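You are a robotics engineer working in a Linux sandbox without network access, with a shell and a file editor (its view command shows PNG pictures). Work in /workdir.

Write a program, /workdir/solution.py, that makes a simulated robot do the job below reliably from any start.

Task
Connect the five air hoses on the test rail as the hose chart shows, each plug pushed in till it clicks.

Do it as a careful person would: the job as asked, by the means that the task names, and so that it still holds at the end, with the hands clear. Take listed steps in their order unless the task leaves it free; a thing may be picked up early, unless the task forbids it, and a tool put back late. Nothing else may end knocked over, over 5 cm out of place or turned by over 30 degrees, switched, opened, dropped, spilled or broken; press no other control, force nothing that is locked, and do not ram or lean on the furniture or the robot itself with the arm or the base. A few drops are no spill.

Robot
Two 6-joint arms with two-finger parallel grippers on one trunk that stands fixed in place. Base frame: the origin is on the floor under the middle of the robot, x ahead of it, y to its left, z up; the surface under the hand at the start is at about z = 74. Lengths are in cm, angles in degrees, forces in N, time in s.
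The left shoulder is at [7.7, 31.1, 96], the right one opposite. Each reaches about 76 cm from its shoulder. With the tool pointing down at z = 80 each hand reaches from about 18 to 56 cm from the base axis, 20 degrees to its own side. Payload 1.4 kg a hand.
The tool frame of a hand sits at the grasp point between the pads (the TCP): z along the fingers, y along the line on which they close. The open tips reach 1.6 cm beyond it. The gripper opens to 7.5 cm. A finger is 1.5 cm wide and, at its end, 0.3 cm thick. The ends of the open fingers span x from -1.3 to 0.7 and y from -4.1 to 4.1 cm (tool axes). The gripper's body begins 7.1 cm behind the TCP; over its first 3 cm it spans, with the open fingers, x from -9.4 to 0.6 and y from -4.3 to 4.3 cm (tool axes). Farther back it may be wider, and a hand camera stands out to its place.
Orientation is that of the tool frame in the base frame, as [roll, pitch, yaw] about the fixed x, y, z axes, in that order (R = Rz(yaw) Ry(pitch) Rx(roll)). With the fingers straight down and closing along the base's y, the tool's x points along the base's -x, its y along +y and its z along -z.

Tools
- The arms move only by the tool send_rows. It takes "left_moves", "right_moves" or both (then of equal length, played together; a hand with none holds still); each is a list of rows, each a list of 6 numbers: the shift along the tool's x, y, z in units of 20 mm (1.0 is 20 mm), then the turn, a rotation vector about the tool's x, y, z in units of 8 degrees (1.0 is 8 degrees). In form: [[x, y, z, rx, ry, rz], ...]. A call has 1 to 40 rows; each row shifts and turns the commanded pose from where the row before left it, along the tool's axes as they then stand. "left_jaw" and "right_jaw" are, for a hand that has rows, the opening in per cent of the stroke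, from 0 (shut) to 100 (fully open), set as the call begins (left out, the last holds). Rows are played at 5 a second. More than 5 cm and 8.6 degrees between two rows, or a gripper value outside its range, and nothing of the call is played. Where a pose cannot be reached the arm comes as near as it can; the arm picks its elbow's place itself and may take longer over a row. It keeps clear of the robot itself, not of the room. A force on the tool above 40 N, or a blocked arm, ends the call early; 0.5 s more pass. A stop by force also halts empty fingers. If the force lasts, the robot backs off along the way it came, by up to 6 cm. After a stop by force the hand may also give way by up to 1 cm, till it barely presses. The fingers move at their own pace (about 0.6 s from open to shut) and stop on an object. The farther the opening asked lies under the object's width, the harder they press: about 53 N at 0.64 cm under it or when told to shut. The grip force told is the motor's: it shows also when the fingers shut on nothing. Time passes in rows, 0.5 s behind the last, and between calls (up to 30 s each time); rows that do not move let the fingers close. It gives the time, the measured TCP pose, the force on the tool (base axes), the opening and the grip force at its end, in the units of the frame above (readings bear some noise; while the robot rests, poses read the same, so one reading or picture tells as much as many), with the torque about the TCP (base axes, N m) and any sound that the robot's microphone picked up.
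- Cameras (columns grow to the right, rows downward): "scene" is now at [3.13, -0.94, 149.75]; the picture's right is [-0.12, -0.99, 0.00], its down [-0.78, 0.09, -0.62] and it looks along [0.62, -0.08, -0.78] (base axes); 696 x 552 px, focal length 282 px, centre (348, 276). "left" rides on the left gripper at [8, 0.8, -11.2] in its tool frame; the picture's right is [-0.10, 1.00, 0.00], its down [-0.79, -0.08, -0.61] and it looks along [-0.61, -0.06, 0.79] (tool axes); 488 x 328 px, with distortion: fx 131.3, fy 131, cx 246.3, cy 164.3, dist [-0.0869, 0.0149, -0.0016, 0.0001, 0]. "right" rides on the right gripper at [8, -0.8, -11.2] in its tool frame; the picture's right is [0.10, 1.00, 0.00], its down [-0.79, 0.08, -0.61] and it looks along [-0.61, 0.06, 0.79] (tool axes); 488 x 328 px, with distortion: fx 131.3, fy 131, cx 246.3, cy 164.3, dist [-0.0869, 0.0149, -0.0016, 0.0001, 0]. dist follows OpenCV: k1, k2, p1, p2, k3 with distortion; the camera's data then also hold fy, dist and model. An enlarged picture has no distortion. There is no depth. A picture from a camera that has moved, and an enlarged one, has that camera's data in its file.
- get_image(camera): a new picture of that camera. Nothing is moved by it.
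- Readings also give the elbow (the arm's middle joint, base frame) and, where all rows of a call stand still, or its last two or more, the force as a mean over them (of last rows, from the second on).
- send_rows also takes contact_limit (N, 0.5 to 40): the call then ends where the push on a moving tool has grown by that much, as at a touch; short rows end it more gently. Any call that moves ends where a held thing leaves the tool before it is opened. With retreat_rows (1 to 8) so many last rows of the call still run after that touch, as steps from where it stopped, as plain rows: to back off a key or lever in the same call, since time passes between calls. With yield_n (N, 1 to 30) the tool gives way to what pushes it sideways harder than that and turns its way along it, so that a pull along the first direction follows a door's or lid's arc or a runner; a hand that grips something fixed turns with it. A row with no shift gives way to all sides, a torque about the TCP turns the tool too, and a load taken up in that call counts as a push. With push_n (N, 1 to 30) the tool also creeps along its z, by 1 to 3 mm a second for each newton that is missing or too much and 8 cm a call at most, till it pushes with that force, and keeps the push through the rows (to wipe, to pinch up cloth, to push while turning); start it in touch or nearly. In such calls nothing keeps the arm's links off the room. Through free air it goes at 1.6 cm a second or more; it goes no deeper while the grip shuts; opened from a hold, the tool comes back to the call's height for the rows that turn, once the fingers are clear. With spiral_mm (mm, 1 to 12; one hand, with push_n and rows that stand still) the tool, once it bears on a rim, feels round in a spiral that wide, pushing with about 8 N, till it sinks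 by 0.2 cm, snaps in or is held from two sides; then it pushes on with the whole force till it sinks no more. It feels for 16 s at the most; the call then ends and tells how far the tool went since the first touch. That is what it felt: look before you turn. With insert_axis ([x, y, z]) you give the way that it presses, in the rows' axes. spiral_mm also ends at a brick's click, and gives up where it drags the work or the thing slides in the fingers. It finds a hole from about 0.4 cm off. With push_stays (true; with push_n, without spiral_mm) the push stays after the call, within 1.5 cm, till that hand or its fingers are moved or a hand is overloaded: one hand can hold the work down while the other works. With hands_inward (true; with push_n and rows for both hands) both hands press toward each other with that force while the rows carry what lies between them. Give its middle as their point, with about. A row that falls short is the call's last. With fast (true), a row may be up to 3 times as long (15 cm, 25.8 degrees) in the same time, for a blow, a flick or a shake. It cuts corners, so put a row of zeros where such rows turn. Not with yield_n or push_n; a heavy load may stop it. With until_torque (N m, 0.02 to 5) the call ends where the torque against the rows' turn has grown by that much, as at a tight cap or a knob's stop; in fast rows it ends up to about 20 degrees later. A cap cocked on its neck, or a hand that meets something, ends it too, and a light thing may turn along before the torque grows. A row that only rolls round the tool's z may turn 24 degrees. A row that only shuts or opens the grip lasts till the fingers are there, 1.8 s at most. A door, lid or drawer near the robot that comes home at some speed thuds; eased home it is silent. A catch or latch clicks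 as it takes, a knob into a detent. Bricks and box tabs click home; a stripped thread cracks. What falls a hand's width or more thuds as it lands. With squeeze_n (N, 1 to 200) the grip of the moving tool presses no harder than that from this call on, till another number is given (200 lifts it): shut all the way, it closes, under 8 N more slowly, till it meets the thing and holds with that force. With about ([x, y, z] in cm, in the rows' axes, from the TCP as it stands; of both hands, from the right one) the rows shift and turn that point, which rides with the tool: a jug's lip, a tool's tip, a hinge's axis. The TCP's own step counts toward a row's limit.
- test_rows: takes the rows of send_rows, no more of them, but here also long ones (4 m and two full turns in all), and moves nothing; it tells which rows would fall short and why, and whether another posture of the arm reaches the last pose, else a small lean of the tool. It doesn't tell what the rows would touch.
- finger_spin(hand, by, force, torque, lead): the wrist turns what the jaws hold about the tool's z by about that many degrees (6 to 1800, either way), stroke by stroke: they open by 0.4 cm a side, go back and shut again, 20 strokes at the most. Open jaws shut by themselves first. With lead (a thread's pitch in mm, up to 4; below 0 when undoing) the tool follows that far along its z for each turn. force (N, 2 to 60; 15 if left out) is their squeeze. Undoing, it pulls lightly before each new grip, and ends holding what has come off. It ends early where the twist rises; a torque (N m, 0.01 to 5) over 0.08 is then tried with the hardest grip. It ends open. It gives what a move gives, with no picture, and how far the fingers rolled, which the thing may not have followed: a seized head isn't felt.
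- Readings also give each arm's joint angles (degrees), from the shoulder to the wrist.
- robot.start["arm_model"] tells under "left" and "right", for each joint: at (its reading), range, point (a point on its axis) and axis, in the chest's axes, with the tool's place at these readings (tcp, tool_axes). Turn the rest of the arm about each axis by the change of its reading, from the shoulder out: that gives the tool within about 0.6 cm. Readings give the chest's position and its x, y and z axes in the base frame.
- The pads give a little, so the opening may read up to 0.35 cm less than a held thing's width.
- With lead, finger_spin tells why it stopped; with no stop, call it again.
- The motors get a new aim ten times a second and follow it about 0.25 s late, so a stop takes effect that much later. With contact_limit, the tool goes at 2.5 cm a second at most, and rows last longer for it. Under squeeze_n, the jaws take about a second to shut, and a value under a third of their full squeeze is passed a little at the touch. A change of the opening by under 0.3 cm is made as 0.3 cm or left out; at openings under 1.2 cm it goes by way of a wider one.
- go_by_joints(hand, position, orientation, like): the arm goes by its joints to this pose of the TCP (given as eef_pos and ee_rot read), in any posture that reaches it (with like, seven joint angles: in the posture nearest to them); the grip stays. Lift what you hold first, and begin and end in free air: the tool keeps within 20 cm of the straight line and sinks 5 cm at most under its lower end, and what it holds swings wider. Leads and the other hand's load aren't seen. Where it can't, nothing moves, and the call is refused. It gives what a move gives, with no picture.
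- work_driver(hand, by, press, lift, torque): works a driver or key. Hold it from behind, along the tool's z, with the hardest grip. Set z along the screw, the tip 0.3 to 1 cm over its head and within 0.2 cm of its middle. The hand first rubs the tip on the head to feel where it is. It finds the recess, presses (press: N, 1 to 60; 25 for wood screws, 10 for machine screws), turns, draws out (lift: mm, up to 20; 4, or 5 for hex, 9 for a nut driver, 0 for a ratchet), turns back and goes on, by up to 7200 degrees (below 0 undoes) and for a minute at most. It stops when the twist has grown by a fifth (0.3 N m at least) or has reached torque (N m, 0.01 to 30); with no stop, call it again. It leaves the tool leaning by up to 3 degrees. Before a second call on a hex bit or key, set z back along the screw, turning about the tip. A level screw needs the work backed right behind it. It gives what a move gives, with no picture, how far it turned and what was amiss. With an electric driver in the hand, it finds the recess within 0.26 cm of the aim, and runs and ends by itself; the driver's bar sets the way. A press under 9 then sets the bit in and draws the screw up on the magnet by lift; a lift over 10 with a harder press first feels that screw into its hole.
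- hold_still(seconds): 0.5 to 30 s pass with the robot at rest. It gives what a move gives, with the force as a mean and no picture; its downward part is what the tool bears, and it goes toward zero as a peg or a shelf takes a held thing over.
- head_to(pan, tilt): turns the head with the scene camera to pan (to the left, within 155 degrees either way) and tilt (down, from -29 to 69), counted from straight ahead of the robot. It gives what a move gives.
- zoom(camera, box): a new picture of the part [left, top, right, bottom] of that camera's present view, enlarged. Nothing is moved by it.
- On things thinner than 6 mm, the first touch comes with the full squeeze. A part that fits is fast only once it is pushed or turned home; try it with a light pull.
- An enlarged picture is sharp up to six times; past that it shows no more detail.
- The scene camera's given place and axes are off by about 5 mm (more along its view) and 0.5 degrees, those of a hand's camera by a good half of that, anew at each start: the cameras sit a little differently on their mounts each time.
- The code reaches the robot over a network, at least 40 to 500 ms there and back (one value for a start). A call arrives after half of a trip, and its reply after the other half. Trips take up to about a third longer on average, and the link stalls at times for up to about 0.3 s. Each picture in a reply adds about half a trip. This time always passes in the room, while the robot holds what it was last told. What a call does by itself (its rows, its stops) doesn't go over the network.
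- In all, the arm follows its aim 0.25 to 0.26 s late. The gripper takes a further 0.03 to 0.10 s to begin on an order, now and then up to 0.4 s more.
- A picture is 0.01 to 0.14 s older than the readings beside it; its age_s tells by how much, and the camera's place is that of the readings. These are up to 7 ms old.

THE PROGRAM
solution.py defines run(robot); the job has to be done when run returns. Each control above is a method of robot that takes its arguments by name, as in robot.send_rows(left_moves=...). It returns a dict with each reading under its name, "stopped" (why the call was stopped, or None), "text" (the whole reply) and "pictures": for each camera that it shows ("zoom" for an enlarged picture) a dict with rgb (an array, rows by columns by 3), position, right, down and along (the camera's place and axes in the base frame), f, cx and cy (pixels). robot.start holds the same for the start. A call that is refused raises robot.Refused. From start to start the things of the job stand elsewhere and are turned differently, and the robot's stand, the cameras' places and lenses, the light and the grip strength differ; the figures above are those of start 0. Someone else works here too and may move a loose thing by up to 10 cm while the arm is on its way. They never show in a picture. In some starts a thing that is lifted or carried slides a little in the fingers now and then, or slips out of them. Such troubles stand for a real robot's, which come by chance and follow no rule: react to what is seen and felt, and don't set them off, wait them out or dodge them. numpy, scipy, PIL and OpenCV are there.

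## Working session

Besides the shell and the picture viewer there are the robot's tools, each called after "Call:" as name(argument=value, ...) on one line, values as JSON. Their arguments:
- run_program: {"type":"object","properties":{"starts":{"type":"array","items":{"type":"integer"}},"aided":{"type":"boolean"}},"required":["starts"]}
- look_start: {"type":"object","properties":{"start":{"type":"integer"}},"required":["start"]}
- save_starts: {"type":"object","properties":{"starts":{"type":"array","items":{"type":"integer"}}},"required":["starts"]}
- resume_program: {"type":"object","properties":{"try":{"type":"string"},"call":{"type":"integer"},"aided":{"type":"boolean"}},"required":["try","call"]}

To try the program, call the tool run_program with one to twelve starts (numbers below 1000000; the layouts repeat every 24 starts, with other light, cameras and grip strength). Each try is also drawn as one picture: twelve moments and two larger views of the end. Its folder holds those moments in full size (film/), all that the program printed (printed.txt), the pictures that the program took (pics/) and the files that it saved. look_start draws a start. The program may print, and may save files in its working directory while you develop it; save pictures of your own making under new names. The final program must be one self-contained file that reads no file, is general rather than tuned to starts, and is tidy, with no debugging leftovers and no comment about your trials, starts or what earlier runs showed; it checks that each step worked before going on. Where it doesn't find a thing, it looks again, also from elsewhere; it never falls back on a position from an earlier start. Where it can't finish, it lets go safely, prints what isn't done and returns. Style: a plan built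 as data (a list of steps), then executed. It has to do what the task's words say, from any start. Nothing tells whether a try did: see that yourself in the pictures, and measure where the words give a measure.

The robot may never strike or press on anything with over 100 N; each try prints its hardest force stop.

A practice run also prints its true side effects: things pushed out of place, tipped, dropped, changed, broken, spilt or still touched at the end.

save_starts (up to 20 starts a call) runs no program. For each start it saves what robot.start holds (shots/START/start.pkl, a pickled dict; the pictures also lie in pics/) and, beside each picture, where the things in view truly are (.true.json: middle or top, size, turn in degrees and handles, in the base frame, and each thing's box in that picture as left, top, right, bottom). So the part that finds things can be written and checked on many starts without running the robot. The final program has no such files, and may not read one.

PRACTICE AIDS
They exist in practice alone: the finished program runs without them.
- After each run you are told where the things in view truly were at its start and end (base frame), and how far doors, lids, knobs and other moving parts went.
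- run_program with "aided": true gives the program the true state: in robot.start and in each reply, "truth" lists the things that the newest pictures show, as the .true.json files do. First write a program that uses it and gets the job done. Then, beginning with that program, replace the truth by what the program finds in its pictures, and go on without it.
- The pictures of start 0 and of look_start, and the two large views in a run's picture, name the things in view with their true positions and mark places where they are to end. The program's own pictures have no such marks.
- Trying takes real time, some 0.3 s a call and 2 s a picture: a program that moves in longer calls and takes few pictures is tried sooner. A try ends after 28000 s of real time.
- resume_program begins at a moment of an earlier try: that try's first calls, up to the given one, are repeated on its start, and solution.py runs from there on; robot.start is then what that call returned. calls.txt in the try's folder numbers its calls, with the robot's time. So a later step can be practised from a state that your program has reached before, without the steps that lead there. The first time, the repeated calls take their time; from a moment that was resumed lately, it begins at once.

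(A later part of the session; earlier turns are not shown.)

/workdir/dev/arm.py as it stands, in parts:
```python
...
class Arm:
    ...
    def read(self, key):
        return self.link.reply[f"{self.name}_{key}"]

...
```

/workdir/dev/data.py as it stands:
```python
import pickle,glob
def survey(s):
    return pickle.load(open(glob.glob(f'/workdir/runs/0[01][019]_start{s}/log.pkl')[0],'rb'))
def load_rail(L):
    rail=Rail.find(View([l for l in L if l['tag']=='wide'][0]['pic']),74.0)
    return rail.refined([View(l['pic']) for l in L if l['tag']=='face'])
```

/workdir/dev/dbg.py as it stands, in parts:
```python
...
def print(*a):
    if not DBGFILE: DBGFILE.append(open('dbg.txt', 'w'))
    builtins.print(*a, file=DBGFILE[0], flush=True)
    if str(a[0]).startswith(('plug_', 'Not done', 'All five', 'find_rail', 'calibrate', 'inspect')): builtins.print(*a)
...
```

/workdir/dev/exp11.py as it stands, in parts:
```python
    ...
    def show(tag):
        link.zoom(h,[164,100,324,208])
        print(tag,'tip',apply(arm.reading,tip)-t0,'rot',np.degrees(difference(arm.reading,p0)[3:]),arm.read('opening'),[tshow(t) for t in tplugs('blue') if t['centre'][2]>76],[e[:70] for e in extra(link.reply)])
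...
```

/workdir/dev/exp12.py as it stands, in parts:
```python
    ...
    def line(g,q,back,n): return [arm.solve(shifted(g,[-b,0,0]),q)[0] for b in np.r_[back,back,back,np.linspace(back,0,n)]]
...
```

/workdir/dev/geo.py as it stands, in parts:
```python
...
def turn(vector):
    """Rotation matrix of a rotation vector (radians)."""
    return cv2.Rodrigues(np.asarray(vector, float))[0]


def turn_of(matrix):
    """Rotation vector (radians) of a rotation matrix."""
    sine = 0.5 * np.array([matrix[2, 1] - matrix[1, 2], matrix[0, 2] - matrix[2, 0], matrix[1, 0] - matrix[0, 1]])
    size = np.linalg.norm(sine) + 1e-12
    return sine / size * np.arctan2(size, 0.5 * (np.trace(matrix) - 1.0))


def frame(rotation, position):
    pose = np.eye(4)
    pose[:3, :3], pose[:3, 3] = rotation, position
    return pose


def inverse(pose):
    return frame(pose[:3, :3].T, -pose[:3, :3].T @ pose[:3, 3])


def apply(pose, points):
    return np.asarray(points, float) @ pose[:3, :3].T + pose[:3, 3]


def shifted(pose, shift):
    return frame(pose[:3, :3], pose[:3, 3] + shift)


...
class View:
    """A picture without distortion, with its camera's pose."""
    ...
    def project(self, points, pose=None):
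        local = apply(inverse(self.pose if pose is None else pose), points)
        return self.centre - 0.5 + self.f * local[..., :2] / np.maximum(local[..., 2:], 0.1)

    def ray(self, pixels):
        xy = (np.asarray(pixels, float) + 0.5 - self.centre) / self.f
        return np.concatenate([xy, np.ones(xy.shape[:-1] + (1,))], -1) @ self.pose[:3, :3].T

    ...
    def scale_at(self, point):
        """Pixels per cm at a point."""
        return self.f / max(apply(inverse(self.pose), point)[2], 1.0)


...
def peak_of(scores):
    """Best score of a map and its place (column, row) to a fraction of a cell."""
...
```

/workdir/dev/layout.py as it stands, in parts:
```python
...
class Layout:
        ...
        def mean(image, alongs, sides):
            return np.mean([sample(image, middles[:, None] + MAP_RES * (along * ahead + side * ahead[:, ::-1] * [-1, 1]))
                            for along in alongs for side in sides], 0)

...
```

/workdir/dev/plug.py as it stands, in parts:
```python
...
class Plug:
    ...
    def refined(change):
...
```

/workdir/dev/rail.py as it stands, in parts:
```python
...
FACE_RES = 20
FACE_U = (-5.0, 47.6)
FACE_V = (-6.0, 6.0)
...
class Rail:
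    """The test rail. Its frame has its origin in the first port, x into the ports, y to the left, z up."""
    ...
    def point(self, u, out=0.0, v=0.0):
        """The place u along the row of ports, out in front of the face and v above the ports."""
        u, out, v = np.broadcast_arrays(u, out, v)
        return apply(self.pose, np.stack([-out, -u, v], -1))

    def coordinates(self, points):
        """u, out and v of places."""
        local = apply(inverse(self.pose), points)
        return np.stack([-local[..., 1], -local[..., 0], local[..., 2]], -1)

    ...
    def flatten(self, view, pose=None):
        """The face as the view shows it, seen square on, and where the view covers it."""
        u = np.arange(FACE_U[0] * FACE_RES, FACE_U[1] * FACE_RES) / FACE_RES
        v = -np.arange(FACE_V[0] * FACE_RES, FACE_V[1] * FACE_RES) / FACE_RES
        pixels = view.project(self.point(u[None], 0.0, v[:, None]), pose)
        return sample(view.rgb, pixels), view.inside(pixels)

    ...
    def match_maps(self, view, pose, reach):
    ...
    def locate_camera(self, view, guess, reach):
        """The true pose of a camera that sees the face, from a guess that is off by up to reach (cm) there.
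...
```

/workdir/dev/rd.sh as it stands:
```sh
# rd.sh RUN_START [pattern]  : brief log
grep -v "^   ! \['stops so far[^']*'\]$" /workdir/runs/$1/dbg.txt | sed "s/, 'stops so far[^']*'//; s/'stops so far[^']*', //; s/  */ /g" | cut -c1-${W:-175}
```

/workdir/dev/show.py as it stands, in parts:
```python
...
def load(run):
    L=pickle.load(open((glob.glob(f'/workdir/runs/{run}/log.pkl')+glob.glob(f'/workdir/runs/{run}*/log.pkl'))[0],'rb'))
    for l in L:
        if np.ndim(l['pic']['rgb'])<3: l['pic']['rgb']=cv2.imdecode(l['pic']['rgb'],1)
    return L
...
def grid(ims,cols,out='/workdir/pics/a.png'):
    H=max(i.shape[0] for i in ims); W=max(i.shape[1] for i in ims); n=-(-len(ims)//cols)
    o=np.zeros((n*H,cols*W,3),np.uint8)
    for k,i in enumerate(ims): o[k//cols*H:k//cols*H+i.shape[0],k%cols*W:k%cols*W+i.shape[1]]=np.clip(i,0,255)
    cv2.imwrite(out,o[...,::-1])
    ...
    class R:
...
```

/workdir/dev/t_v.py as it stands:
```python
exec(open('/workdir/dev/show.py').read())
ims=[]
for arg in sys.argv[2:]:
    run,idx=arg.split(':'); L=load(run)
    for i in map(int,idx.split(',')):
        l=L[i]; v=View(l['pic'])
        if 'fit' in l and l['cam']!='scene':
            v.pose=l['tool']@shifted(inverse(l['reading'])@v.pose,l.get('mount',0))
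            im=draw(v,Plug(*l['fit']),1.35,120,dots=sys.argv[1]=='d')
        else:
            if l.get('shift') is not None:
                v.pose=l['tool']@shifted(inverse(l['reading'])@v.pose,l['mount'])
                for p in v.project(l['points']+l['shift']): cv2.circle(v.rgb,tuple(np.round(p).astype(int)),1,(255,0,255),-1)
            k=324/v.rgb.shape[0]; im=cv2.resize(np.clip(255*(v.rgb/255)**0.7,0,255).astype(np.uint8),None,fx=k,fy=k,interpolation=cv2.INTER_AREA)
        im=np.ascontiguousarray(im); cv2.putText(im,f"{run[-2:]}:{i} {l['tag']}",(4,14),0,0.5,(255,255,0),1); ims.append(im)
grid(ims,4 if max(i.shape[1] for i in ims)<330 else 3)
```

```bash
cd /workdir; cat > dev/t_air.py <<'E'
exec(open('/workdir/dev/show.py').read())
ims=[]
for arg in sys.argv[1:]:
    run,idx=arg.split(':'); L=load(run)
    rail=Rail(L[9]['rail']).refined([View(l['pic']) for l in L[1:4]])
    for i in map(int,idx.split(',')):
        l=L[i]; v=View(l['pic']); assert l['tag']=='rail',l['tag']
        cam=shifted(inverse(l['reading'])@v.pose,l['mount'])
        pose,n=rail.locate_camera(v,l['tool']@cam,1.8)
        maps,pad=rail.match_maps(v,pose,0.3)
        face,cov=rail.flatten(v,pose)
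        im=np.clip(255*(face/255)**0.6,0,255).astype(np.uint8)*cov[...,None]
        im=cv2.resize(im,None,fx=2,fy=2); s=''
        for cell,sc in maps:
            q,p=peak_of(sc); d=(p-pad)
            if q>0.8:
                cv2.line(im,tuple(2*cell),tuple(np.round(2*cell+2*5*d).astype(int)),(255,0,0),1); cv2.circle(im,tuple(2*cell),2,(0,255,0) if q>0.85 else (255,255,0),-1)
        cols=np.flatnonzero(cov.any(0)); print(run,i,n,rail.coordinates(pose[:3,3]),np.degrees(turn_of(pose[:3,:3]@(l['tool']@cam)[:3,:3].T)))
        ims.append(im[20:-20,-760:])
grid(ims,2)
E
python dev/t_air.py 034_start39:18,20,36,38
```

```text
034_start39 18 19 [43.18 17.58  3.64] [-0.03 -0.04 -0.11]
034_start39 20 18 [43.43 17.23  3.7 ] [-0.05  0.14  0.09]
034_start39 36 20 [43.32 17.81  3.78] [ 0.01 -0.11 -0.41]
034_start39 38 18 [43.39 16.67  3.84] [-0.03 -0.06 -0.11]
```

View /workdir/pics/a.png

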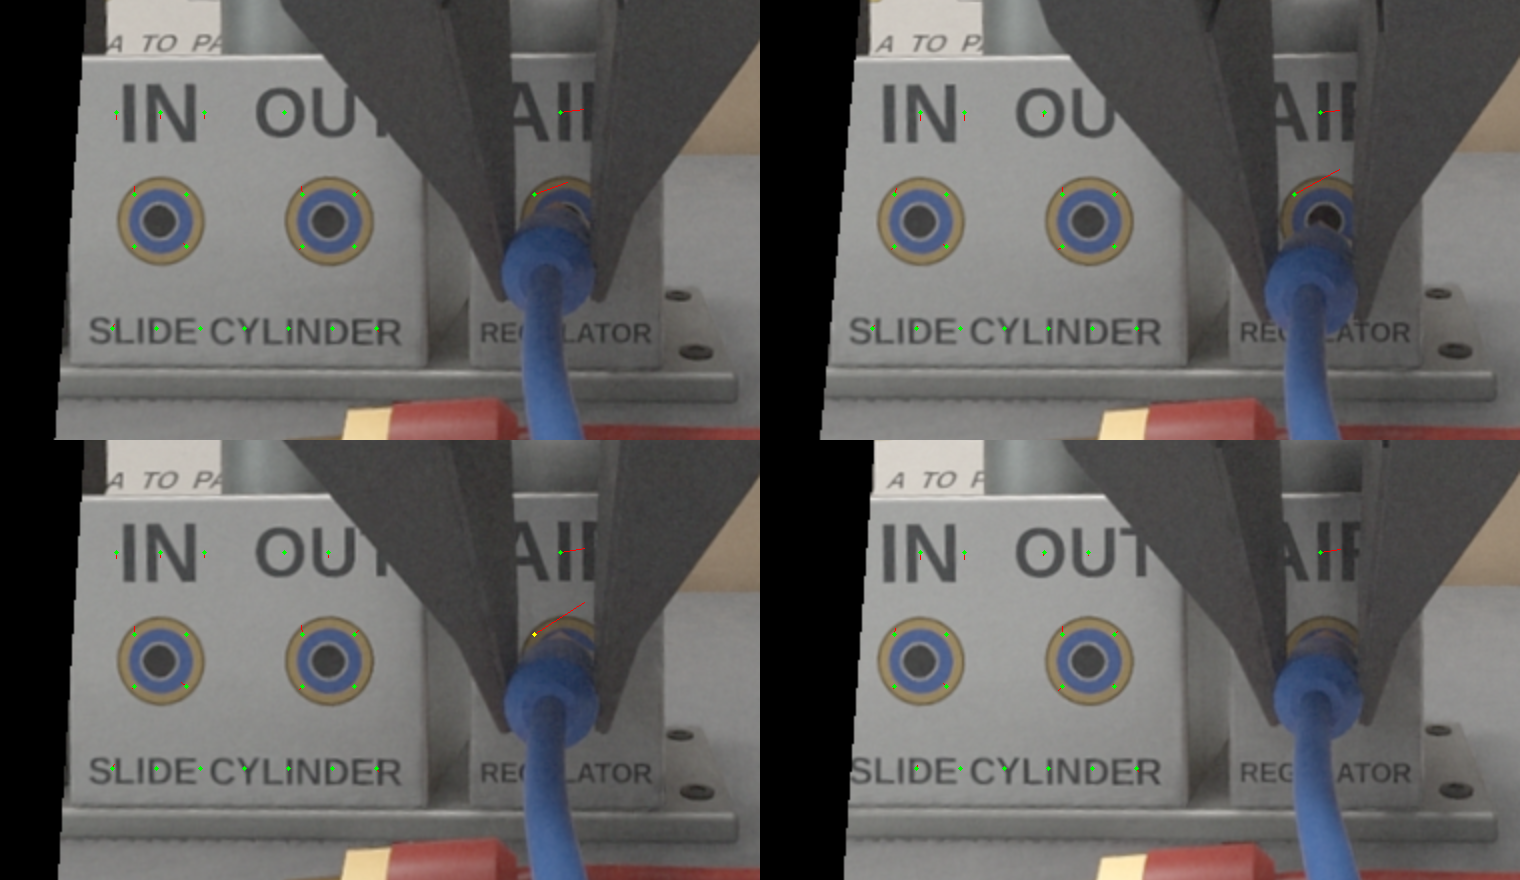

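```bash
cd /workdir; cat > dev/t_aff.py <<'E'
exec(open('/workdir/dev/show.py').read())
def matches(rail,v,pose):
    maps,pad=rail.match_maps(v,pose,0.25); uv=[];px=[]
    for cell,sc in maps:
        q,p=peak_of(sc)
        if q>0.85 and np.abs(p-pad).max()<pad:
            u,w=np.array([cell,cell+p-pad]).T/FACE_RES
            uv.append([FACE_U[0]+u[0],FACE_V[1]-w[0]]); px.append(v.project(rail.point(FACE_U[0]+u[1],0,FACE_V[1]-w[1]),pose))
    return np.array(uv),np.array(px)
def places(rail,eye,uv,a):
    P=rail.point(uv[:,0]+a[1]*uv[:,1],0,uv[:,1]*(1+a[0]))
    d=(np.abs(uv[:,1])>1.5)*a[2]; ray=P-eye
    return P+ray*(d/(ray@rail.pose[:3,0]))[:,None]
def res(rail,eye,o,x,a):
    v,pose,uv,px=o[:4]; piv=rail.point(uv[:,0].mean()); R=turn(x[3:]); T=frame(R,piv-R@piv+x[:3])@pose
    return ((v.project(places(rail,eye,uv,a),T)-px)/(0.025*v.scale_at(piv))).ravel(),T
for run in sys.argv[1:]:
    L=load(run); eye=View(L[1]['pic']).pose[:3,3]
    rail=Rail(L[9]['rail']).refined([View(l['pic']) for l in L[1:4]])
    I=[i for i,l in enumerate(L) if l['tag']=='rail']; I=I[:2]+I[2:7]+I[7::max(1,len(I)//12)]
    O=[]
    for i in I:
        l=L[i]; v=View(l['pic']); cam=shifted(inverse(l['reading'])@v.pose,l['mount'])
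        r=rail.locate_camera(v,l['after']@cam,0.6)
        if r: O.append((v,r[0],*matches(rail,v,r[0]),i))
    def joint(O,free):
        f=lambda x:np.concatenate([res(rail,eye,o,x[3+6*k:9+6*k],x[:3]*free)[0] for k,o in enumerate(O)]+[x[:3]/[0.05,0.05,0.5]])
        r=least_squares(f,np.zeros(3+6*len(O)),loss='cauchy',f_scale=1.5,x_scale='jac'); return r.x[:3]*free,r.cost/len(r.fun)
    print(run,len(O),[len(o[2]) for o in O[:3]])
    for name,S in (('cal',O[:2]),('all',O)):
        for free in ([0,0,0],[1,1,0],[1,1,1]):
            a,c=joint(S,np.array(free)); print('  ',name,free,np.round(a*[100,100,1],3),'cost %.3f'%c)
            if name=='cal' and free[0]:
                out=[]
                for o in O[2:7]:
                    r=least_squares(lambda x:res(rail,eye,o,x,a)[0],np.zeros(6),loss='cauchy',f_scale=1.5); T=res(rail,eye,o,r.x,a)[1]
                    p=rail.point(42.6); out.append(rail.coordinates(apply(T@inverse(o[1]),p))-[42.6,0,0])
                print('      tip change at AIR',np.mean(out,0),np.std(out,0))
E
time python dev/t_aff.py 034_start39 034_start27 034_start33 034_start46
```

```text
034_start39 20 [59, 67, 20]
   cal [0, 0, 0] [0. 0. 0.] cost 0.289
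   cal [1, 1, 0] [-1.56  0.44 -0.  ] cost 0.104
      tip change at AIR [-0.11 -0.42 -0.09] [0.01 0.02 0.02]
   cal [1, 1, 1] [-1.5   0.44  0.01] cost 0.089
      tip change at AIR [-0.11 -0.4  -0.1 ] [0.01 0.02 0.02]
   all [0, 0, 0] [0. 0. 0.] cost 0.257
   all [1, 1, 0] [-1.79  0.48 -0.  ] cost 0.119
   all [1, 1, 1] [-1.7   0.55  0.01] cost 0.099
034_start27 19 [77, 76, 22]
   cal [0, 0, 0] [0. 0. 0.] cost 0.207
   cal [1, 1, 0] [-1.4   0.54  0.  ] cost 0.069
      tip change at AIR [-0.05 -0.2  -0.05] [0.04 0.14 0.03]
   cal [1, 1, 1] [-1.36  0.54  0.01] cost 0.058
      tip change at AIR [-0.04 -0.19 -0.06] [0.04 0.13 0.03]
   all [0, 0, 0] [0. 0. 0.] cost 0.215
   all [1, 1, 0] [-1.44  0.57 -0.  ] cost 0.071
   all [1, 1, 1] [-1.4   0.58  0.01] cost 0.057
034_start33 19 [83, 47, 20]
   cal [0, 0, 0] [0. 0. 0.] cost 0.105
   cal [1, 1, 0] [-0.18 -0.14 -0.  ] cost 0.100
      tip change at AIR [-0.   -0.01 -0.  ] [0.   0.01 0.  ]
   cal [1, 1, 1] [-0.17 -0.15  0.  ] cost 0.100
      tip change at AIR [ 0. -0. -0.] [0. 0. 0.]
   all [0, 0, 0] [0. 0. 0.] cost 0.115
   all [1, 1, 0] [-0.23 -0.19 -0.  ] cost 0.106
   all [1, 1, 1] [-0.21 -0.18  0.01] cost 0.092
034_start46 19 [68, 70, 22]
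   cal [0, 0, 0] [0. 0. 0.] cost 0.110
   cal [1, 1, 0] [ 0.18 -0.09  0.  ] cost 0.107
      tip change at AIR [0.   0.03 0.01] [0.   0.02 0.01]
   cal [1, 1, 1] [ 0.24 -0.09  0.01] cost 0.102
      tip change at AIR [0.01 0.03 0.  ] [0.01 0.02 0.01]
   all [0, 0, 0] [0. 0. 0.] cost 0.092
   all [1, 1, 0] [ 0.14 -0.1  -0.  ] cost 0.089
   all [1, 1, 1] [ 0.19 -0.09  0.01] cost 0.072
real	0m31.765s
user	0m41.895s
sys	0m0.621s
```

```bash
cd /workdir; W=165 bash dev/rd.sh 034_start33 | awk '/TAKE white/{n++} n==2&&!d{print} /sits badly/{d=1}'; echo; W=165 bash dev/rd.sh 034_start33 | awk '/TAKE green/{n++} n>=2&&c<22{print;c++}'
```

```text
c153 TAKE white right plug at [39. -8.1 75.3] hd 38 tilt 40 open 3.6 cost 0.2 | ['[40.1, -6.8, 74.8] 38 90', '[48.1, -20.5, 78.5] 0 91'] [0.01 2.02 0. ]
 [54] lying white q0.93 d[0.34 0.14 0.01] [40.48 -6.78 74.64] 38 93 | [40.1, -6.8, 74.8] 38 90
 [55] lying white q0.87 d[-0.14 -0.2 0.02] [40.5 -7.03 74.63] 37 92 | [40.1, -6.8, 74.8] 38 90
 closed 1.46 miss [ 1.01 -0.07 -0.02] [0.83 0.05 0.01] [ 0.04 -0.02 0.03] [-3.2, -1.2, 7.2]
 [56] held q0.83 sc0.45 r6/6 d[ 0.66 -0.64 -0.15] s0.46 a0.85 t38 [39.47 -5.4 78.61] 36 89 | [38.9, -5.5, 78.7] 38 89
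 [57] held q0.74 sc0.58 r9/9 d[-0.12 0.07 0.04] s0.58 a0.81 t38 [44.58 -6.63 78.86] 0 87 | [44.2, -6.6, 79.0] 2 87
 c173 tip [0.28 2.82 0.48] hd 0.7 p -2.6 | [44.2, -6.6, 79.0] 2 87
 c176 tip [ 0.51 1.14 -0.51] hd -0.6 p -1.2 | [45.8, -6.8, 78.0] 0 88
 c179 tip [ 0.22 0.85 -0.17] hd 0.6 p 0.3 | [46.1, -6.6, 78.3] 0 89
 c182 tip [-0.09 0.54 0.09] hd -1.0 p -0.2 | [46.4, -6.2, 78.6] 0 89
 c186 tip [ 0.22 0.13 -0.23] hd 0.3 p -0.5 | [46.8, -6.6, 78.3] 1 88
 [67] held q0.52 sc0.21 r9/45 d[0.01 0.12 0.29] s0.46 a-0.05 t47 [45.73 -6.32 80.37] 2 81 | [45.3, -6.2, 80.0] 1 89
 c190 tip [-0.1 1.65 1.82] hd 2.1 p -9.4 | [45.3, -6.2, 80.0] 1 89
 [69] held q0.68 sc0.57 r12/18 d[-0.36 -0.02 0.62] s0.77 a-0.22 t39 [45.97 -6.58 78.33] -1 97 | [46.1, -6.5, 77.6] -6 98
 c193 tip [0.24 1.22 0.36] hd -0.9 p 7.2 | [46.1, -6.5, 77.6] -6 98
 [71] held q0.55 sc0.31 r15/42 d[-0.01 -0.1 0.08] s0.77 a-0.22 t38 [46.89 -6.45 78.06] -1 92 | [46.7, -6.1, 77.4] -2 91
 c196 tip [-0.03 0.48 -0.04] hd -0.6 p 1.8 | [46.7, -6.1, 77.4] -2 91
 [73] held q0.55 sc0.19 r9/9 d[-0.04 -0. -0.46] s0.80 a-0.16 t45 [46.53 -6.56 77.48] -0 83 | [46.4, -6.3, 76.9] 0 89
 c199 tip [ 0.12 0.85 -0.99] hd 0.1 p -6.7 | [46.4, -6.3, 76.9] 0 89
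 [75] held q0.58 sc0.48 r6/3 d[-0.04 0. 0.26] s0.82 a-0.18 t41 [46.63 -6.45 78.31] -1 94 | [46.6, -6.2, 77.7] -3 96
 c202 tip [0.09 0.68 0.27] hd -0.7 p 3.7 | [46.6, -6.2, 77.7] -3 96
 [77] held q0.52 sc0.17 r21/24 d[ 0.05 0.06 -0.02] s0.77 a-0.21 t42 [47.1 -6.62 77.41] 0 87 | [46.8, -6.3, 76.7] 0 91
 c206 tip [-0.01 0.34 -0.91] hd 1.0 p -2.6 | [46.8, -6.3, 76.7] 0 91
 [79] held q0.59 sc0.42 r6/6 d[-1.35 -0.07 -0.58] s2.12 a0.23 t45 [44.57 -6.51 79.28] 2 86 | [45.9, -6.3, 79.1] -2 93
 c210 tip [0.13 2.68 0.97] hd 1.9 p -3.5 | [45.9, -6.3, 79.1] -2 93
plug_second white OUT D: the plug sits badly in the fingers

c349 TAKE green right plug at [40.8 -4.9 75.3] hd 45 tilt 40 open 3.6 cost 0.0 | ['[41.4, -3.7, 74.8] 45 90', '[48.1, -16.3, 78.5] 0 90'] [0.02 3.04 0. ]
 [134] lying green q0.91 d[ 0.34 0.07 -0.38] [42.17 -3.48 74.25] 45 92 | [41.4, -3.7, 74.8] 45 90
 [135] lying green q0.17 d[-0.74 -0.94 -0.64] [42.39 -4.73 73.54] 38 89 | [42.6, -4.8, 74.8] 38 90
plug_second green IN C: the plug is not where it was
c362 [137] FOUND green ['[43.05 -4.86 74.59] 38 90 s1 free'] 23 spots t=848
c362 TAKE green right plug at [41.7 -5.9 75.3] hd 38 tilt 40 open 3.6 cost 0.0 | ['[42.7, -4.8, 74.8] 36 88', '[48.1, -16.3, 78.5] 0 90'] [0.02 3.95 0. ]
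 [138] lying green q0.90 d[ 0.53 -0.01 -0.29] [43.48 -4.55 74.31] 36 91 | [42.7, -4.8, 74.8] 36 88
 [139] lying green q0.48 d[ 0.61 -1.04 -0.14] [44.63 -5.08 74.2 ] 32 92 | [43.1, -5.3, 74.8] 36 90
plug_second green IN C: the plug is not where it was
c375 [141] FOUND green ['[44.24 -5.33 74.59] 30 90 s1 free'] 20 spots t=873
c375 TRANSFER right plug at [42.7 -5.9 75.2] hd 8 tilt 47 open 4.8 cost 9.6 -> at [38.8 -1.7 75.2] hd 8 tilt 47 open 4.8 cost 9.6 trail [ 5.26 -3.11] | ['[43.9, -5.1
 [142] hose score 0.72 shift [0.6 0.4 0. ]
 closed 1.46 miss [ 0.69 -0.26 -0.71] [-3.5, -3.3, 8.8]
c392 [144] FOUND green ['[44.36 -4.08 74.59] 30 90 s1 free'] 22 spots t=903
c392 TAKE green right plug at [42.9 -4.9 75.3] hd 30 tilt 40 open 3.6 cost 0.0 | ['[43.6, -4.1, 74.8] 29 88', '[48.1, -16.3, 78.5] 0 90'] [0.02 2.98 0. ]
 [145] lying green q0.90 d[ 0.25 0.13 -0.37] [44.51 -3.85 74.23] 29 91 | [43.6, -4.1, 74.8] 29 88
 [146] lying green q0.20 d[ 0.7 -0.59 0.12] [45.38 -3.98 74.44] 32 96 | [44.5, -5.2, 74.8] 23 90
plug_second green IN C: the plug is not where it was
c405 [148] FOUND red ['[ 42.86 -37.91 74.59] 82 90 s1 free', '[ 50.36 -38.91 74.59] 82 90 s-1 free'] 20 spots t=929
c405 TRANSFER right plug at [ 42.7 -39.2 75.3] hd -98 tilt 0 open 4.0 cost 1.7 -> at [43. 1.5 75.3] hd 106 tilt 0 open 4.0 cost 2.5 trail [5.67 2.28] | ['[42.6, -37.
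 [149] hose score 0.65 shift [-0.2 -0.2 -0.4]
 closed 1.56 miss [ 0.74 -0.14 0.07] [-0.8, -0.4, 7.4]
```

```bash
cd /workdir; python dev/t_v.py d 034_start33:54,55,56,57,65,67,69,73,134,135,138,139
```

```text
(no output)
```

View /workdir/pics/a.png

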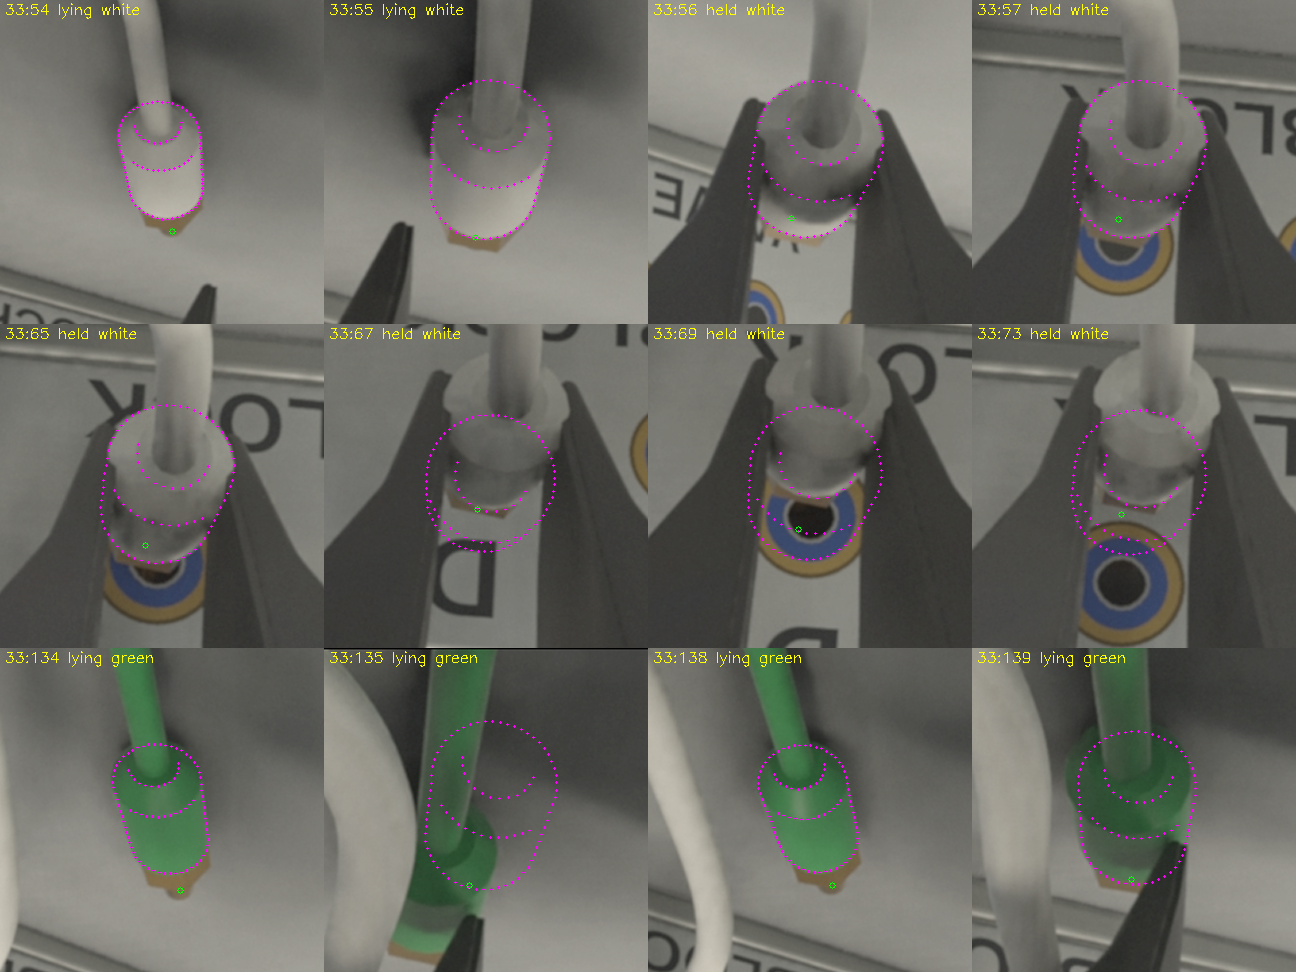

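```bash
cd /workdir; cat dev/plug.py; cat dev/t_held.py
```

```text
PLUG_LENGTH = 4.3
BODY_RADIUS, HOSE_RADIUS = 0.85, 0.3
BODY_MIDDLE, BODY_END = 1.3, 2.3
HEX_END, HEX_APOTHEM = 3.1, 0.74
DEBUG = {}
BODY_PROFILE = ((0.0, 0.48), (0.4, BODY_RADIUS), (BODY_END, BODY_RADIUS))
HUES = {"red": (0.62, 0.2, 0.18), "yellow": (0.48, 0.4, 0.12), "green": (0.22, 0.5, 0.28),
        "blue": (0.17, 0.29, 0.54), "white": (0.333, 0.333, 0.333), "brass": (0.46, 0.345, 0.195)}

Outline = namedtuple("Outline", "points pixels normals crease front flank")


def ring(along, radius, angles):
    """Points round a plug, in its own frame."""
    return np.column_stack([np.full(len(angles), along - BODY_MIDDLE), radius * np.cos(angles), radius * np.sin(angles)])


class Plug:
    """Where a plug is: the middle of its rear end and the direction of its pin."""

    def __init__(self, rear, axis):
        self.rear, self.axis = np.asarray(rear, float), unit(axis)

    def at(self, along):
        return self.rear + np.multiply.outer(along, self.axis)

    @property
    def middle(self):
        return self.at(BODY_MIDDLE)

    @property
    def tip(self):
        return self.at(PLUG_LENGTH)

    @property
    def heading(self):
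        return heading_of(self.axis)

    @property
    def pose(self):
        return frame(axes_along(self.axis), self.middle)

    def carried(self, pose):
        return Plug(apply(pose, self.rear), pose[:3, :3] @ self.axis)

    def eased(self):
        """The plug as far as the hand should follow its slope: not a slight one, and hardly one that points up."""
        slope = np.interp(self.axis[2], [-0.4, -0.04, 0.08, 0.2], [-0.4, 0.0, 0.0, 0.08])
        return self.nudged([0.0, 0.0, 0.0, 0.0, slope - self.axis[2]])

    def nudged(self, change):
        """The plug shifted along, to the side and up, and swung to the side and up."""
        axis = unit(self.pose[:3, :3] @ np.r_[1.0, change[3:]])
        return Plug(apply(self.pose, change[:3]) - BODY_MIDDLE * axis, axis)

    def outline(self, view, tool=None):
        """The coloured body's outline and its shoulder's crease. Of a plug in a tool, only the rear that its fingers leave free."""
        def pixels_of(points):
            return view.project(apply(self.pose, points))

        rings = np.vstack([ring(*step, np.linspace(0, 2 * np.pi, 90, endpoint=False)) for step in BODY_PROFILE])
        hull = cv2.convexHull(pixels_of(rings).astype(np.float32), returnPoints=False)[:, 0]
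        hull = rings[np.r_[hull, hull[0]]]
        run = np.r_[0.0, np.cumsum(np.linalg.norm(np.diff(pixels_of(hull), axis=0), axis=1))]
        outer = np.column_stack([np.interp(np.linspace(0, run[-1], 64, endpoint=False), run, column) for column in hull.T])
        eye = apply(inverse(self.pose), view.pose[:3, 3])
        arcs = [np.arctan2(eye[2], eye[1]) + np.linspace(-half, half, 13) for half in (1.5, 0.8)]
        points = np.vstack([outer] + [ring(*step, arc) for step, arc in zip(BODY_PROFILE, arcs)])
        tangents = np.vstack([np.roll(outer, 1, 0) - np.roll(outer, -1, 0), ring(BODY_MIDDLE, 0.1, np.ravel(arcs) + np.pi / 2)])
        pixels = pixels_of(points)
        normals = unit(pixels_of(points + 0.1 * tangents) - pixels)[:, ::-1] * [1, -1]
        normals *= np.sign(((pixels - pixels[:64].mean(0)) * normals).sum(1, keepdims=True))
        crease, front = np.arange(len(points)) >= 64, points[:, 0] > BODY_END - BODY_MIDDLE - 0.01
        flank = pixels_of(points * [0.0, 0.95, 1.0] - [0.1, 0.0, 0.0])
        shown = np.full(len(points), True)
        if tool is not None:
            shown = ~front & ((np.abs(points[:, 1]) < 0.72) | (apply(inverse(tool) @ self.pose, points)[:, 0] > 0.55))
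        return Outline(*(part[shown] for part in (points, pixels, normals, crease, front, flank)))


def tones(rgb):
    """Hue (the shares of red, green and blue) and a weighted brightness of each pixel."""
    total = rgb.sum(-1, keepdims=True) + 18.0
    return np.concatenate([(rgb + 6.0) / total, 0.22 * np.log(total)], -1).astype(np.float32)


def edge_scores(tone, outline, colour, gap, shifts, carried=0.0):
    """How much the outline's points, shifted by these pixels, look like the plug's edge.

    The rear is known by its colour. The flank's sheen hides that, so the front is where the flank's own tone ends.
    """
    pixels = outline.pixels + shifts
    inner, outer = sample(tone, pixels - gap * outline.normals), sample(tone, pixels + gap * outline.normals)
    flank = sample(tone, outline.flank + carried * shifts + 0 * pixels)
    off_in, off_out = (np.linalg.norm(side[..., :3] - HUES[colour], axis=-1) for side in (inner, outer))
    step = np.maximum(off_out - off_in, 0)
    step = np.where(outline.crease, 1.5 * np.linalg.norm(inner - outer, axis=-1), step)
    if colour == "white":
        lighter = inner[..., 3] - outer[..., 3]
        shading = np.abs(inner - sample(tone, pixels - 2.5 * gap * outline.normals))[..., 3]
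        step = step + 5.0 * np.maximum(np.maximum(lighter, -0.5 * lighter) - 0.7 * shading, 0)
    ended = 2.0 * np.maximum(np.linalg.norm(outer - flank, axis=-1) - 1.5 * np.linalg.norm(inner - flank, axis=-1), 0)
    coloured = np.exp(-(off_in / (0.08 if colour == "white" else 0.25)) ** 2)
    return np.where(outline.front, ended / (0.12 + ended), coloured * step / (0.12 + step))


def fit_plug(view, colour, guess, reach, doubts, tool=None):
    """Fits a plug to its outline, from a guess that is off by up to reach (cm) across the view.

    doubts tell how far the guess may be off along, to the side and up (cm), and swung to the side and up (degrees).
    Returns the plug and the share of its outline that was seen.
    """
    tone = tones(cv2.GaussianBlur(view.rgb, (0, 0), 0.9))
    scale = view.scale_at(guess.middle)
    doubts = np.r_[doubts[:3], np.radians(doubts[3:])]

    def refined(change):
        for window in (0.24, 0.16, 0.1, 0.07):
            outline = guess.nudged(change).outline(view, tool)
            points, pixels, normals = outline[:3]
            offsets = np.linspace(-window, window, 29)[:, None]
            scores = edge_scores(tone, outline, colour, max(0.035 * scale, 1.3), scale * offsets[..., None] * normals)
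            peak = offsets[np.argmax(scores * (1 - 0.2 * (offsets / window) ** 2), 0), 0]
            weights = scores ** 4 * (np.abs(offsets - peak) < 0.06) + 1e-12
            edges = pixels + scale * normals * np.average(offsets + 0 * weights, 0, weights)[:, None]
            trust = np.clip(scores.max(0) / 0.25, 0, 1)

            def misses(x):
                return ((view.project(apply(guess.nudged(x).pose, points)) - edges) * normals).sum(1) / scale

            slopes = np.column_stack([(misses(change + step) - misses(change)) / 1e-3 for step in 1e-3 * np.eye(5)])
            for _ in range(4):
                miss = misses(change)
                weighted = slopes.T * trust ** 2 / ((0.2 * window + 0.02) ** 2 + miss ** 2)
                change = change - np.linalg.solve(weighted @ slopes + np.diag(doubts ** -2.0),
                                                  weighted @ miss + change / doubts ** 2)
        seen = float(np.mean((np.abs(misses(change)) < 0.045) & (trust > 0.6)))
        return seen - 0.005 * np.sum((change / doubts) ** 2), seen, change

    steps = np.arange(-reach, reach + 0.01, 0.06)
    shifts = np.stack(np.meshgrid(steps[np.abs(steps) < 2.5 * doubts[1]], steps), -1).reshape(-1, 2)
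    scores = edge_scores(tone, guess.outline(view, tool), colour, 0.1 * scale, scale * shifts[:, None], 1.0).mean(1)
    starts = [np.zeros(5)]
    for _ in range(3):
        shift = shifts[np.argmax(scores)]
        scores[np.linalg.norm(shifts - shift, axis=1) < 0.25] = 0.0
        starts.append(np.r_[guess.pose[:3, :3].T @ view.pose[:3, :2] @ shift, 0.0, 0.0])
    _, seen, change = max(map(refined, starts), key=lambda fit: fit[0])
    return guess.nudged(change), seen


def aim_plug(view, plug, doubt, rolls):
    """Finds where a held plug points, by the front of its body and the brass hexagon's corners beyond it.

    doubt (degrees) is how far it may have swung. rolls sums up, from picture to picture, how the hexagon may be turned.
    """
    tone = tones(cv2.GaussianBlur(view.rgb, (0, 0), 0.8))
    scale, shoulder = view.scale_at(plug.middle), BODY_PROFILE[1][0]
    eye = apply(inverse(plug.pose), view.pose[:3, 3])
    angles = np.arctan2(eye[2], eye[1]) + np.linspace(-0.8, 0.8, 33)
    steps = np.radians(np.arange(-7.5, 7.6, 0.3))
    swings = np.stack(np.meshgrid(steps[10:-10], steps), -1).reshape(-1, 1, 2)

    def edge(along, radii):
        """A ring round the plug at each swing: its pixels, its normals and the tones inside and outside of it."""
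        pixels, centre = view.project(apply(plug.pose, ring(along, radii, angles))), view.project(plug.at(along))
        normals = unit(np.gradient(pixels, axis=0))[:, ::-1] * [1, -1]
        normals *= np.sign(((pixels - centre) * normals).sum(1, keepdims=True))
        slopes = (view.project(plug.at(along) + 0.01 * plug.pose[:3, 1:3].T) - centre) / 0.01
        pixels = pixels + (along - shoulder) * swings @ slopes
        return pixels, normals, *(sample(tone, pixels + way * 0.028 * scale * normals) for way in (-1, 1))

    def contrast(one, other):
        step = np.linalg.norm(one - other, axis=-1)
        return step / (0.08 + step)

    def past(pixels, nearer):
        """Whether these pixels stand out beyond those of a nearer ring, which would hide them."""
        return np.clip(((pixels - nearer) * outward).sum(-1) / (0.05 * scale), 0, 1)

    front, outward, inner, outer = edge(BODY_END, BODY_RADIUS)
    body = contrast(inner, outer) * past(front, edge(shoulder, BODY_RADIUS + 0.05)[0])
    body = (body - 0.5 * contrast(inner, edge(BODY_MIDDLE + 0.2, BODY_RADIUS)[2])).mean(1)
    body -= 0.01 * ((swings[:, 0] / np.radians(doubt)) ** 2).sum(1)
    scores = []
    for roll in np.linspace(0.0, np.pi / 3, len(rolls), endpoint=False):
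        pixels, _, inner, outer = edge(HEX_END, HEX_APOTHEM / np.cos((angles - roll) % (np.pi / 3) - np.pi / 6))
        brassy = np.clip(0.6 + (inner[..., 0] - inner[..., 2]) / 0.12, 0, 1)
        scores.append(body + (past(pixels, front) * (brassy * contrast(inner, outer) - 0.15)).mean(1))
    rolls[:] = 0.7 * rolls + np.max(scores, 1)
    axis = unit(plug.pose[:3, :3] @ np.r_[1.0, swings[np.argmax(scores[np.argmax(rolls)]), 0]])
    DEBUG.update(score=scores[np.argmax(rolls)].max(), roll=np.argmax(rolls) * 60 / len(rolls), own=np.argmax(np.max(scores, 1)) * 60 / len(rolls))
    return Plug(plug.at(shoulder) - shoulder * axis, axis)
# replays the held-plug measurements of logged runs; errors of the tip and axis against the truth, in the rail's frame
exec(open('/workdir/dev/show.py').read())
def pitch(p): return np.degrees(np.arcsin(p.axis[2]))
verbose='-v' in sys.argv; only=[a for a in sys.argv[1:] if a in COLS]
ALL={}
M30={'24left':[-0.44,-0.15,0.39],'24right':[0.25,0.56,0.25],'25left':[-0.21,0.3,-0.17],'25right':[0.07,-0.27,0.08],'29left':[-0.22,0.13,-0.12],'29right':[-1.02,0.24,0.09],'t3left':[0.05,0.01,0.1],'t3right':[0.24,0.13,0]}
def MS(l): return l['mount'] if 'mount' in l else tool_axes(0,40).T@M30[run[-2:]+l['cam']]
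def FIX(l): return np.eye(4) if 'mount' in l else frame(np.eye(3),-MS(l))
ims=[]
for run in [a for a in sys.argv[1:] if a[0].isdigit()]:
  L=load(run); rail=Rail([l['rail'] for l in L if 'rail' in l][0])
  ys=[t['centre'][1] for t in L[-1]['truth']+L[-2]['truth']+L[-3]['truth'] if t['name'].endswith('plug') and abs(t['centre'][0]-48.1)<0.15 and abs(t['centre'][2]-78.5)<0.15]
  y0=np.median([y+PORT_U[np.argmin(abs(rail.pose[1,3]-y-PORT_U))] for y in ys]); true=Rail(frame(np.eye(3),[49.2,y0,78.45]))
  class H(Hand):
    def __init__(s): pass
    def look(s,*a):
        v=View(l['pic']); v.pose=shifted(inverse(l['reading'])@v.pose,MS(l)); return v
  h=H(); fresh=True
  for i,l in enumerate(L):
    if l['tag'].startswith('lying'): fresh=True
    if not l['tag'].startswith('held'): continue
    col=l['tag'].split()[1]
    if only and col not in only: continue
    if fresh: h.held=Plug(*l['guess']).carried(inverse(l['tool']@FIX(l))); h.rolls=np.zeros(20); h.sightings=0; fresh=False
    ok=True
    try: h.see_held(col,l['reach'],2.0 if l['reach']<0.4 else 4.5)
    except Trouble: ok=False
    if '-p' in sys.argv: 
        v=h.look(); U=frame(tool_axes(0,40),[0,0,0]); v.pose=U@v.pose; ims.append(draw(v,h.held.carried(U),1.0,110)); cv2.putText(ims[-1],f"{run[-2:]}:{i}",(4,14),0,0.5,(255,255,0),1)
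    tool=L[i+1].get('after') if i+1<len(L) else None
    ts=[t for t in l['truth'] or [] if t['name']==col+' plug']
    if tool is None or not ts: continue
    w=h.held.carried(true.pose@inverse(rail.pose)@tool@FIX(l))
    t=min(ts,key=lambda t:np.linalg.norm(t['centre']-w.at(2.15)))
    a=level(t['yaw']+90)*np.sin(np.radians(t['tilt']))-UP*np.cos(np.radians(t['tilt'])); a*=np.sign(a[0])
    e=np.r_[w.tip-(t['centre']+2.15*a),wrap(w.heading-heading_of(a)),pitch(w)-np.degrees(np.arcsin(a[2])),h.held.middle[1]]
    ALL.setdefault((col,"-s" in sys.argv and run[-2:]),[]).append(e)
    if verbose: print(run,i,col,ok,l['reach'],e,f"{DEBUG.get('score',0):.2f}")
for k in sorted(ALL):
    E=np.array(ALL[k]); print(k,len(E),'med',np.median(E,0),'sd',E.std(0))
E=np.vstack(list(ALL.values())); print('tip within .15:',np.mean(np.hypot(E[:,1],E[:,2])<0.15).round(2),'.25:',np.mean(np.hypot(E[:,1],E[:,2])<0.25).round(2),'angle within 3:',np.mean(np.hypot(E[:,3],E[:,4])<3).round(2), 'depth within .3', np.mean(abs(E[:,0])<0.3).round(2))

if ims: grid(ims[:24],6)
```

```bash
cd /workdir; W=150 bash dev/rd.sh 034_start46 | awk '/TAKE yellow/{n++} n==1&&!d{print} /does not find/{d=1}'; echo; W=150 bash dev/rd.sh 034_start46 | grep -B4 "not where"; echo;  W=170 bash dev/rd.sh 034_start49 | grep -B6 -A3 "did not close"
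```

```text
c440 TAKE yellow left plug at [48. 42.3 75.9] hd -22 tilt 40 open 3.6 cost 0.4 | ['[49.0, 41.8, 74.8] -23 90', '[45.5, 34.5, 74.9] -21 88']
 [146] lying yellow q0.92 d[-0.56 0.32 -0.61] [49.14 42.18 74.54] -23 92 | [49.0, 41.8, 74.8] -23 90
 [147] lying yellow q0.89 d[-0.1 -0.02 0.03] [49.04 42.19 74.54] -23 90 | [49.0, 41.8, 74.8] -23 90
 closed 1.53 miss [-0.2 0.07 0. ] [-2.1, -0.9, 4.9]
 [148] held q0.88 sc0.54 r24/24 d[-0.05 0.27 -0.03] s0.76 a0.76 t41 [48.19 42.07 77.99] -22 88 | [48.2, 41.7, 78.1] -22 88
 [149] held q0.82 sc0.59 r27/27 d[-0.04 0.06 0.04] s0.81 a0.76 t40 [45.37 22.25 79.55] 0 90 | [45.2, 22.2, 79.6] 0 89
 c458 tip [-0.16 1.68 1.08] hd 0.2 p -0.1 | [45.2, 22.2, 79.6] 0 89
 c461 tip [-0.02 0.97 -0.28] hd -0.8 p -0.4 | [46.1, 22.1, 78.2] -1 89
 c464 tip [ 0.11 0.78 -0.02] hd 0.1 p -0.1 | [46.2, 22.0, 78.5] 0 89
 c468 tip [ 0.01 0.21 -0.35] hd -0.5 p -1.8 | [46.8, 22.1, 78.2] 0 88
 [157] held q0.90 sc0.70 r24/24 d[ 0.17 -0. -0.03] s0.79 a0.75 t40 [45.78 22.06 80.25] 0 90 | [45.6, 22.3, 80.0] 0 90
 c472 tip [-0.16 1.35 1.55] hd 0.1 p 0.3 | [45.6, 22.3, 80.0] 0 90
 c475 tip [ 0.23 0.7 -0.17] hd 0.0 p 0.1 | [46.3, 21.8, 78.3] 0 90
 c478 tip [-0.05 0.74 -0.14] hd -0.2 p -0.3 | [46.3, 22.1, 78.3] 0 90
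 c482 tip [-0.05 0.21 -0.52] hd -0.5 p -1.0 | [46.8, 22.2, 78.0] 0 89
 [165] held q0.88 sc0.67 r24/24 d[ 0.11 -0.02 -0.06] s0.82 a0.75 t40 [45.69 21.98 80.14] 1 90 | [45.5, 22.1, 79.9] 0 90
 c486 tip [-0.07 1.43 1.43] hd 0.6 p 0.0 | [45.5, 22.1, 79.9] 0 90
 c489 tip [0.01 0.75 0.24] hd -0.0 p -0.3 | [46.2, 22.1, 78.8] 0 90
 c493 tip [-0.02 -0.21 0.03] hd -0.3 p -0.1 | [47.2, 22.1, 78.5] 0 89
 [171] held q0.88 sc0.65 r24/24 d[ 0.07 -0.01 -0.04] s0.81 a0.74 t40 [45.51 21.88 80.25] 0 90 | [45.3, 21.9, 80.0] 0 90
 c497 tip [0.16 1.63 1.52] hd -0.1 p -0.1 | [45.3, 21.9, 80.0] 0 90
 c500 tip [0.15 0.66 0.06] hd -0.0 p 0.0 | [46.3, 21.9, 78.6] 0 90
 c504 tip [ 0.31 0.2 -0.4 ] hd -0.5 p -1.2 | [46.8, 21.8, 78.1] -1 89
 [177] held q0.86 sc0.66 r24/24 d[ 0.05 -0.04 -0.02] s0.87 a0.75 t40 [45.65 21.95 80.1 ] 0 90 | [45.5, 22.0, 79.9] 0 90
 c508 tip [0.07 1.49 1.39] hd 0.1 p 0.2 | [45.5, 22.0, 79.9] 0 90
 c511 tip [-0.28 0.67 0.14] hd -0.0 p -0.0 | [46.3, 22.4, 78.6] 0 90
 c514 tip [-0.16 0.84 -0.15] hd -0.3 p -0.1 | [46.2, 22.3, 78.3] 0 89
 c517 tip [-0.33 0.65 -0.06] hd -0.4 p -0.4 | [46.4, 22.5, 78.4] 0 89
 c521 tip [-0.24 0.18 -0.31] hd 0.5 p -0.7 | [46.8, 22.3, 78.2] 0 89
plug_first yellow DOWN B: the pin does not find the port

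c368 [121] FOUND green ['[41.17 3.14 75.12] 38 90 s1 free'] 21 spots t=784
c368 TAKE green right plug at [39.9 2.1 75.9] hd 38 tilt 40 open 3.6 cost 0.0 | ['[40.7, 3.2, 75.1] 30 72', '[48.1, -6.3, 78.5] 0 90'] [-0. 4. 0.]
 [122] lying green q0.83 d[-0.22 0.14 0.34] [40.97 2.96 75.19] 27 72 | [40.7, 3.2, 75.1] 30 72
 [123] lying green q0.31 d[-1.37 -0.97 0.28] [40.33 1.52 75.88] 24 71 | [40.8, 2.1, 74.9] 29 82
plug_second green IN C: the plug is not where it was

 c195 tip [-0.01 -0.42 -0.05] hd -0.1 p 0.2 | [47.2, 11.3, 78.5] 0 90
 ! ['heard: snap']
c203 [69] FOUND white ['[ 71.86 -25.45 75.1 ] 30 90 s1 free', '[ 74.85 -29.27 75.1 ] 45 90 s-1 free'] 18 spots t=403
c203 TRANSFER right hose at [ 66.6 -36.7 75.8] hd 15 tilt 40 open 3.6 cost 2.2 -> at [ 41.5 -40.5 75.8] hd -33 tilt 40 open 3.6 cost 0.4 trail [10.31 12.97] | ['[72.4, -2
 [70] hose score 0.51 shift [3.8 0. 0.8]
 closed 0.0 miss [ 1.34 -0.25 -3.38] [ 1.9 -0.33 -1.96] [-0.41 -0. -4.42] [1.6, 0.3, 0.7]
plug_first white OUT D: the fingers did not close on it
c220 [72] FOUND white ['[ 71.99 -25.45 75.1 ] 30 90 s1 free', '[ 74.73 -29.4 75.1 ] 45 90 s-1 free'] 18 spots t=433
c220 TRANSFER right hose at [ 64.2 -36.7 75.9] hd -8 tilt 30 open 3.6 cost 2.3 -> at [ 35.5 -42. 75.9] hd -56 tilt 30 open 3.6 cost 0.7 trail [12.87 12.58] | ['[72.4, -24
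 [73] hose score 0.91 shift [-0.6 0.2 0.8]
```

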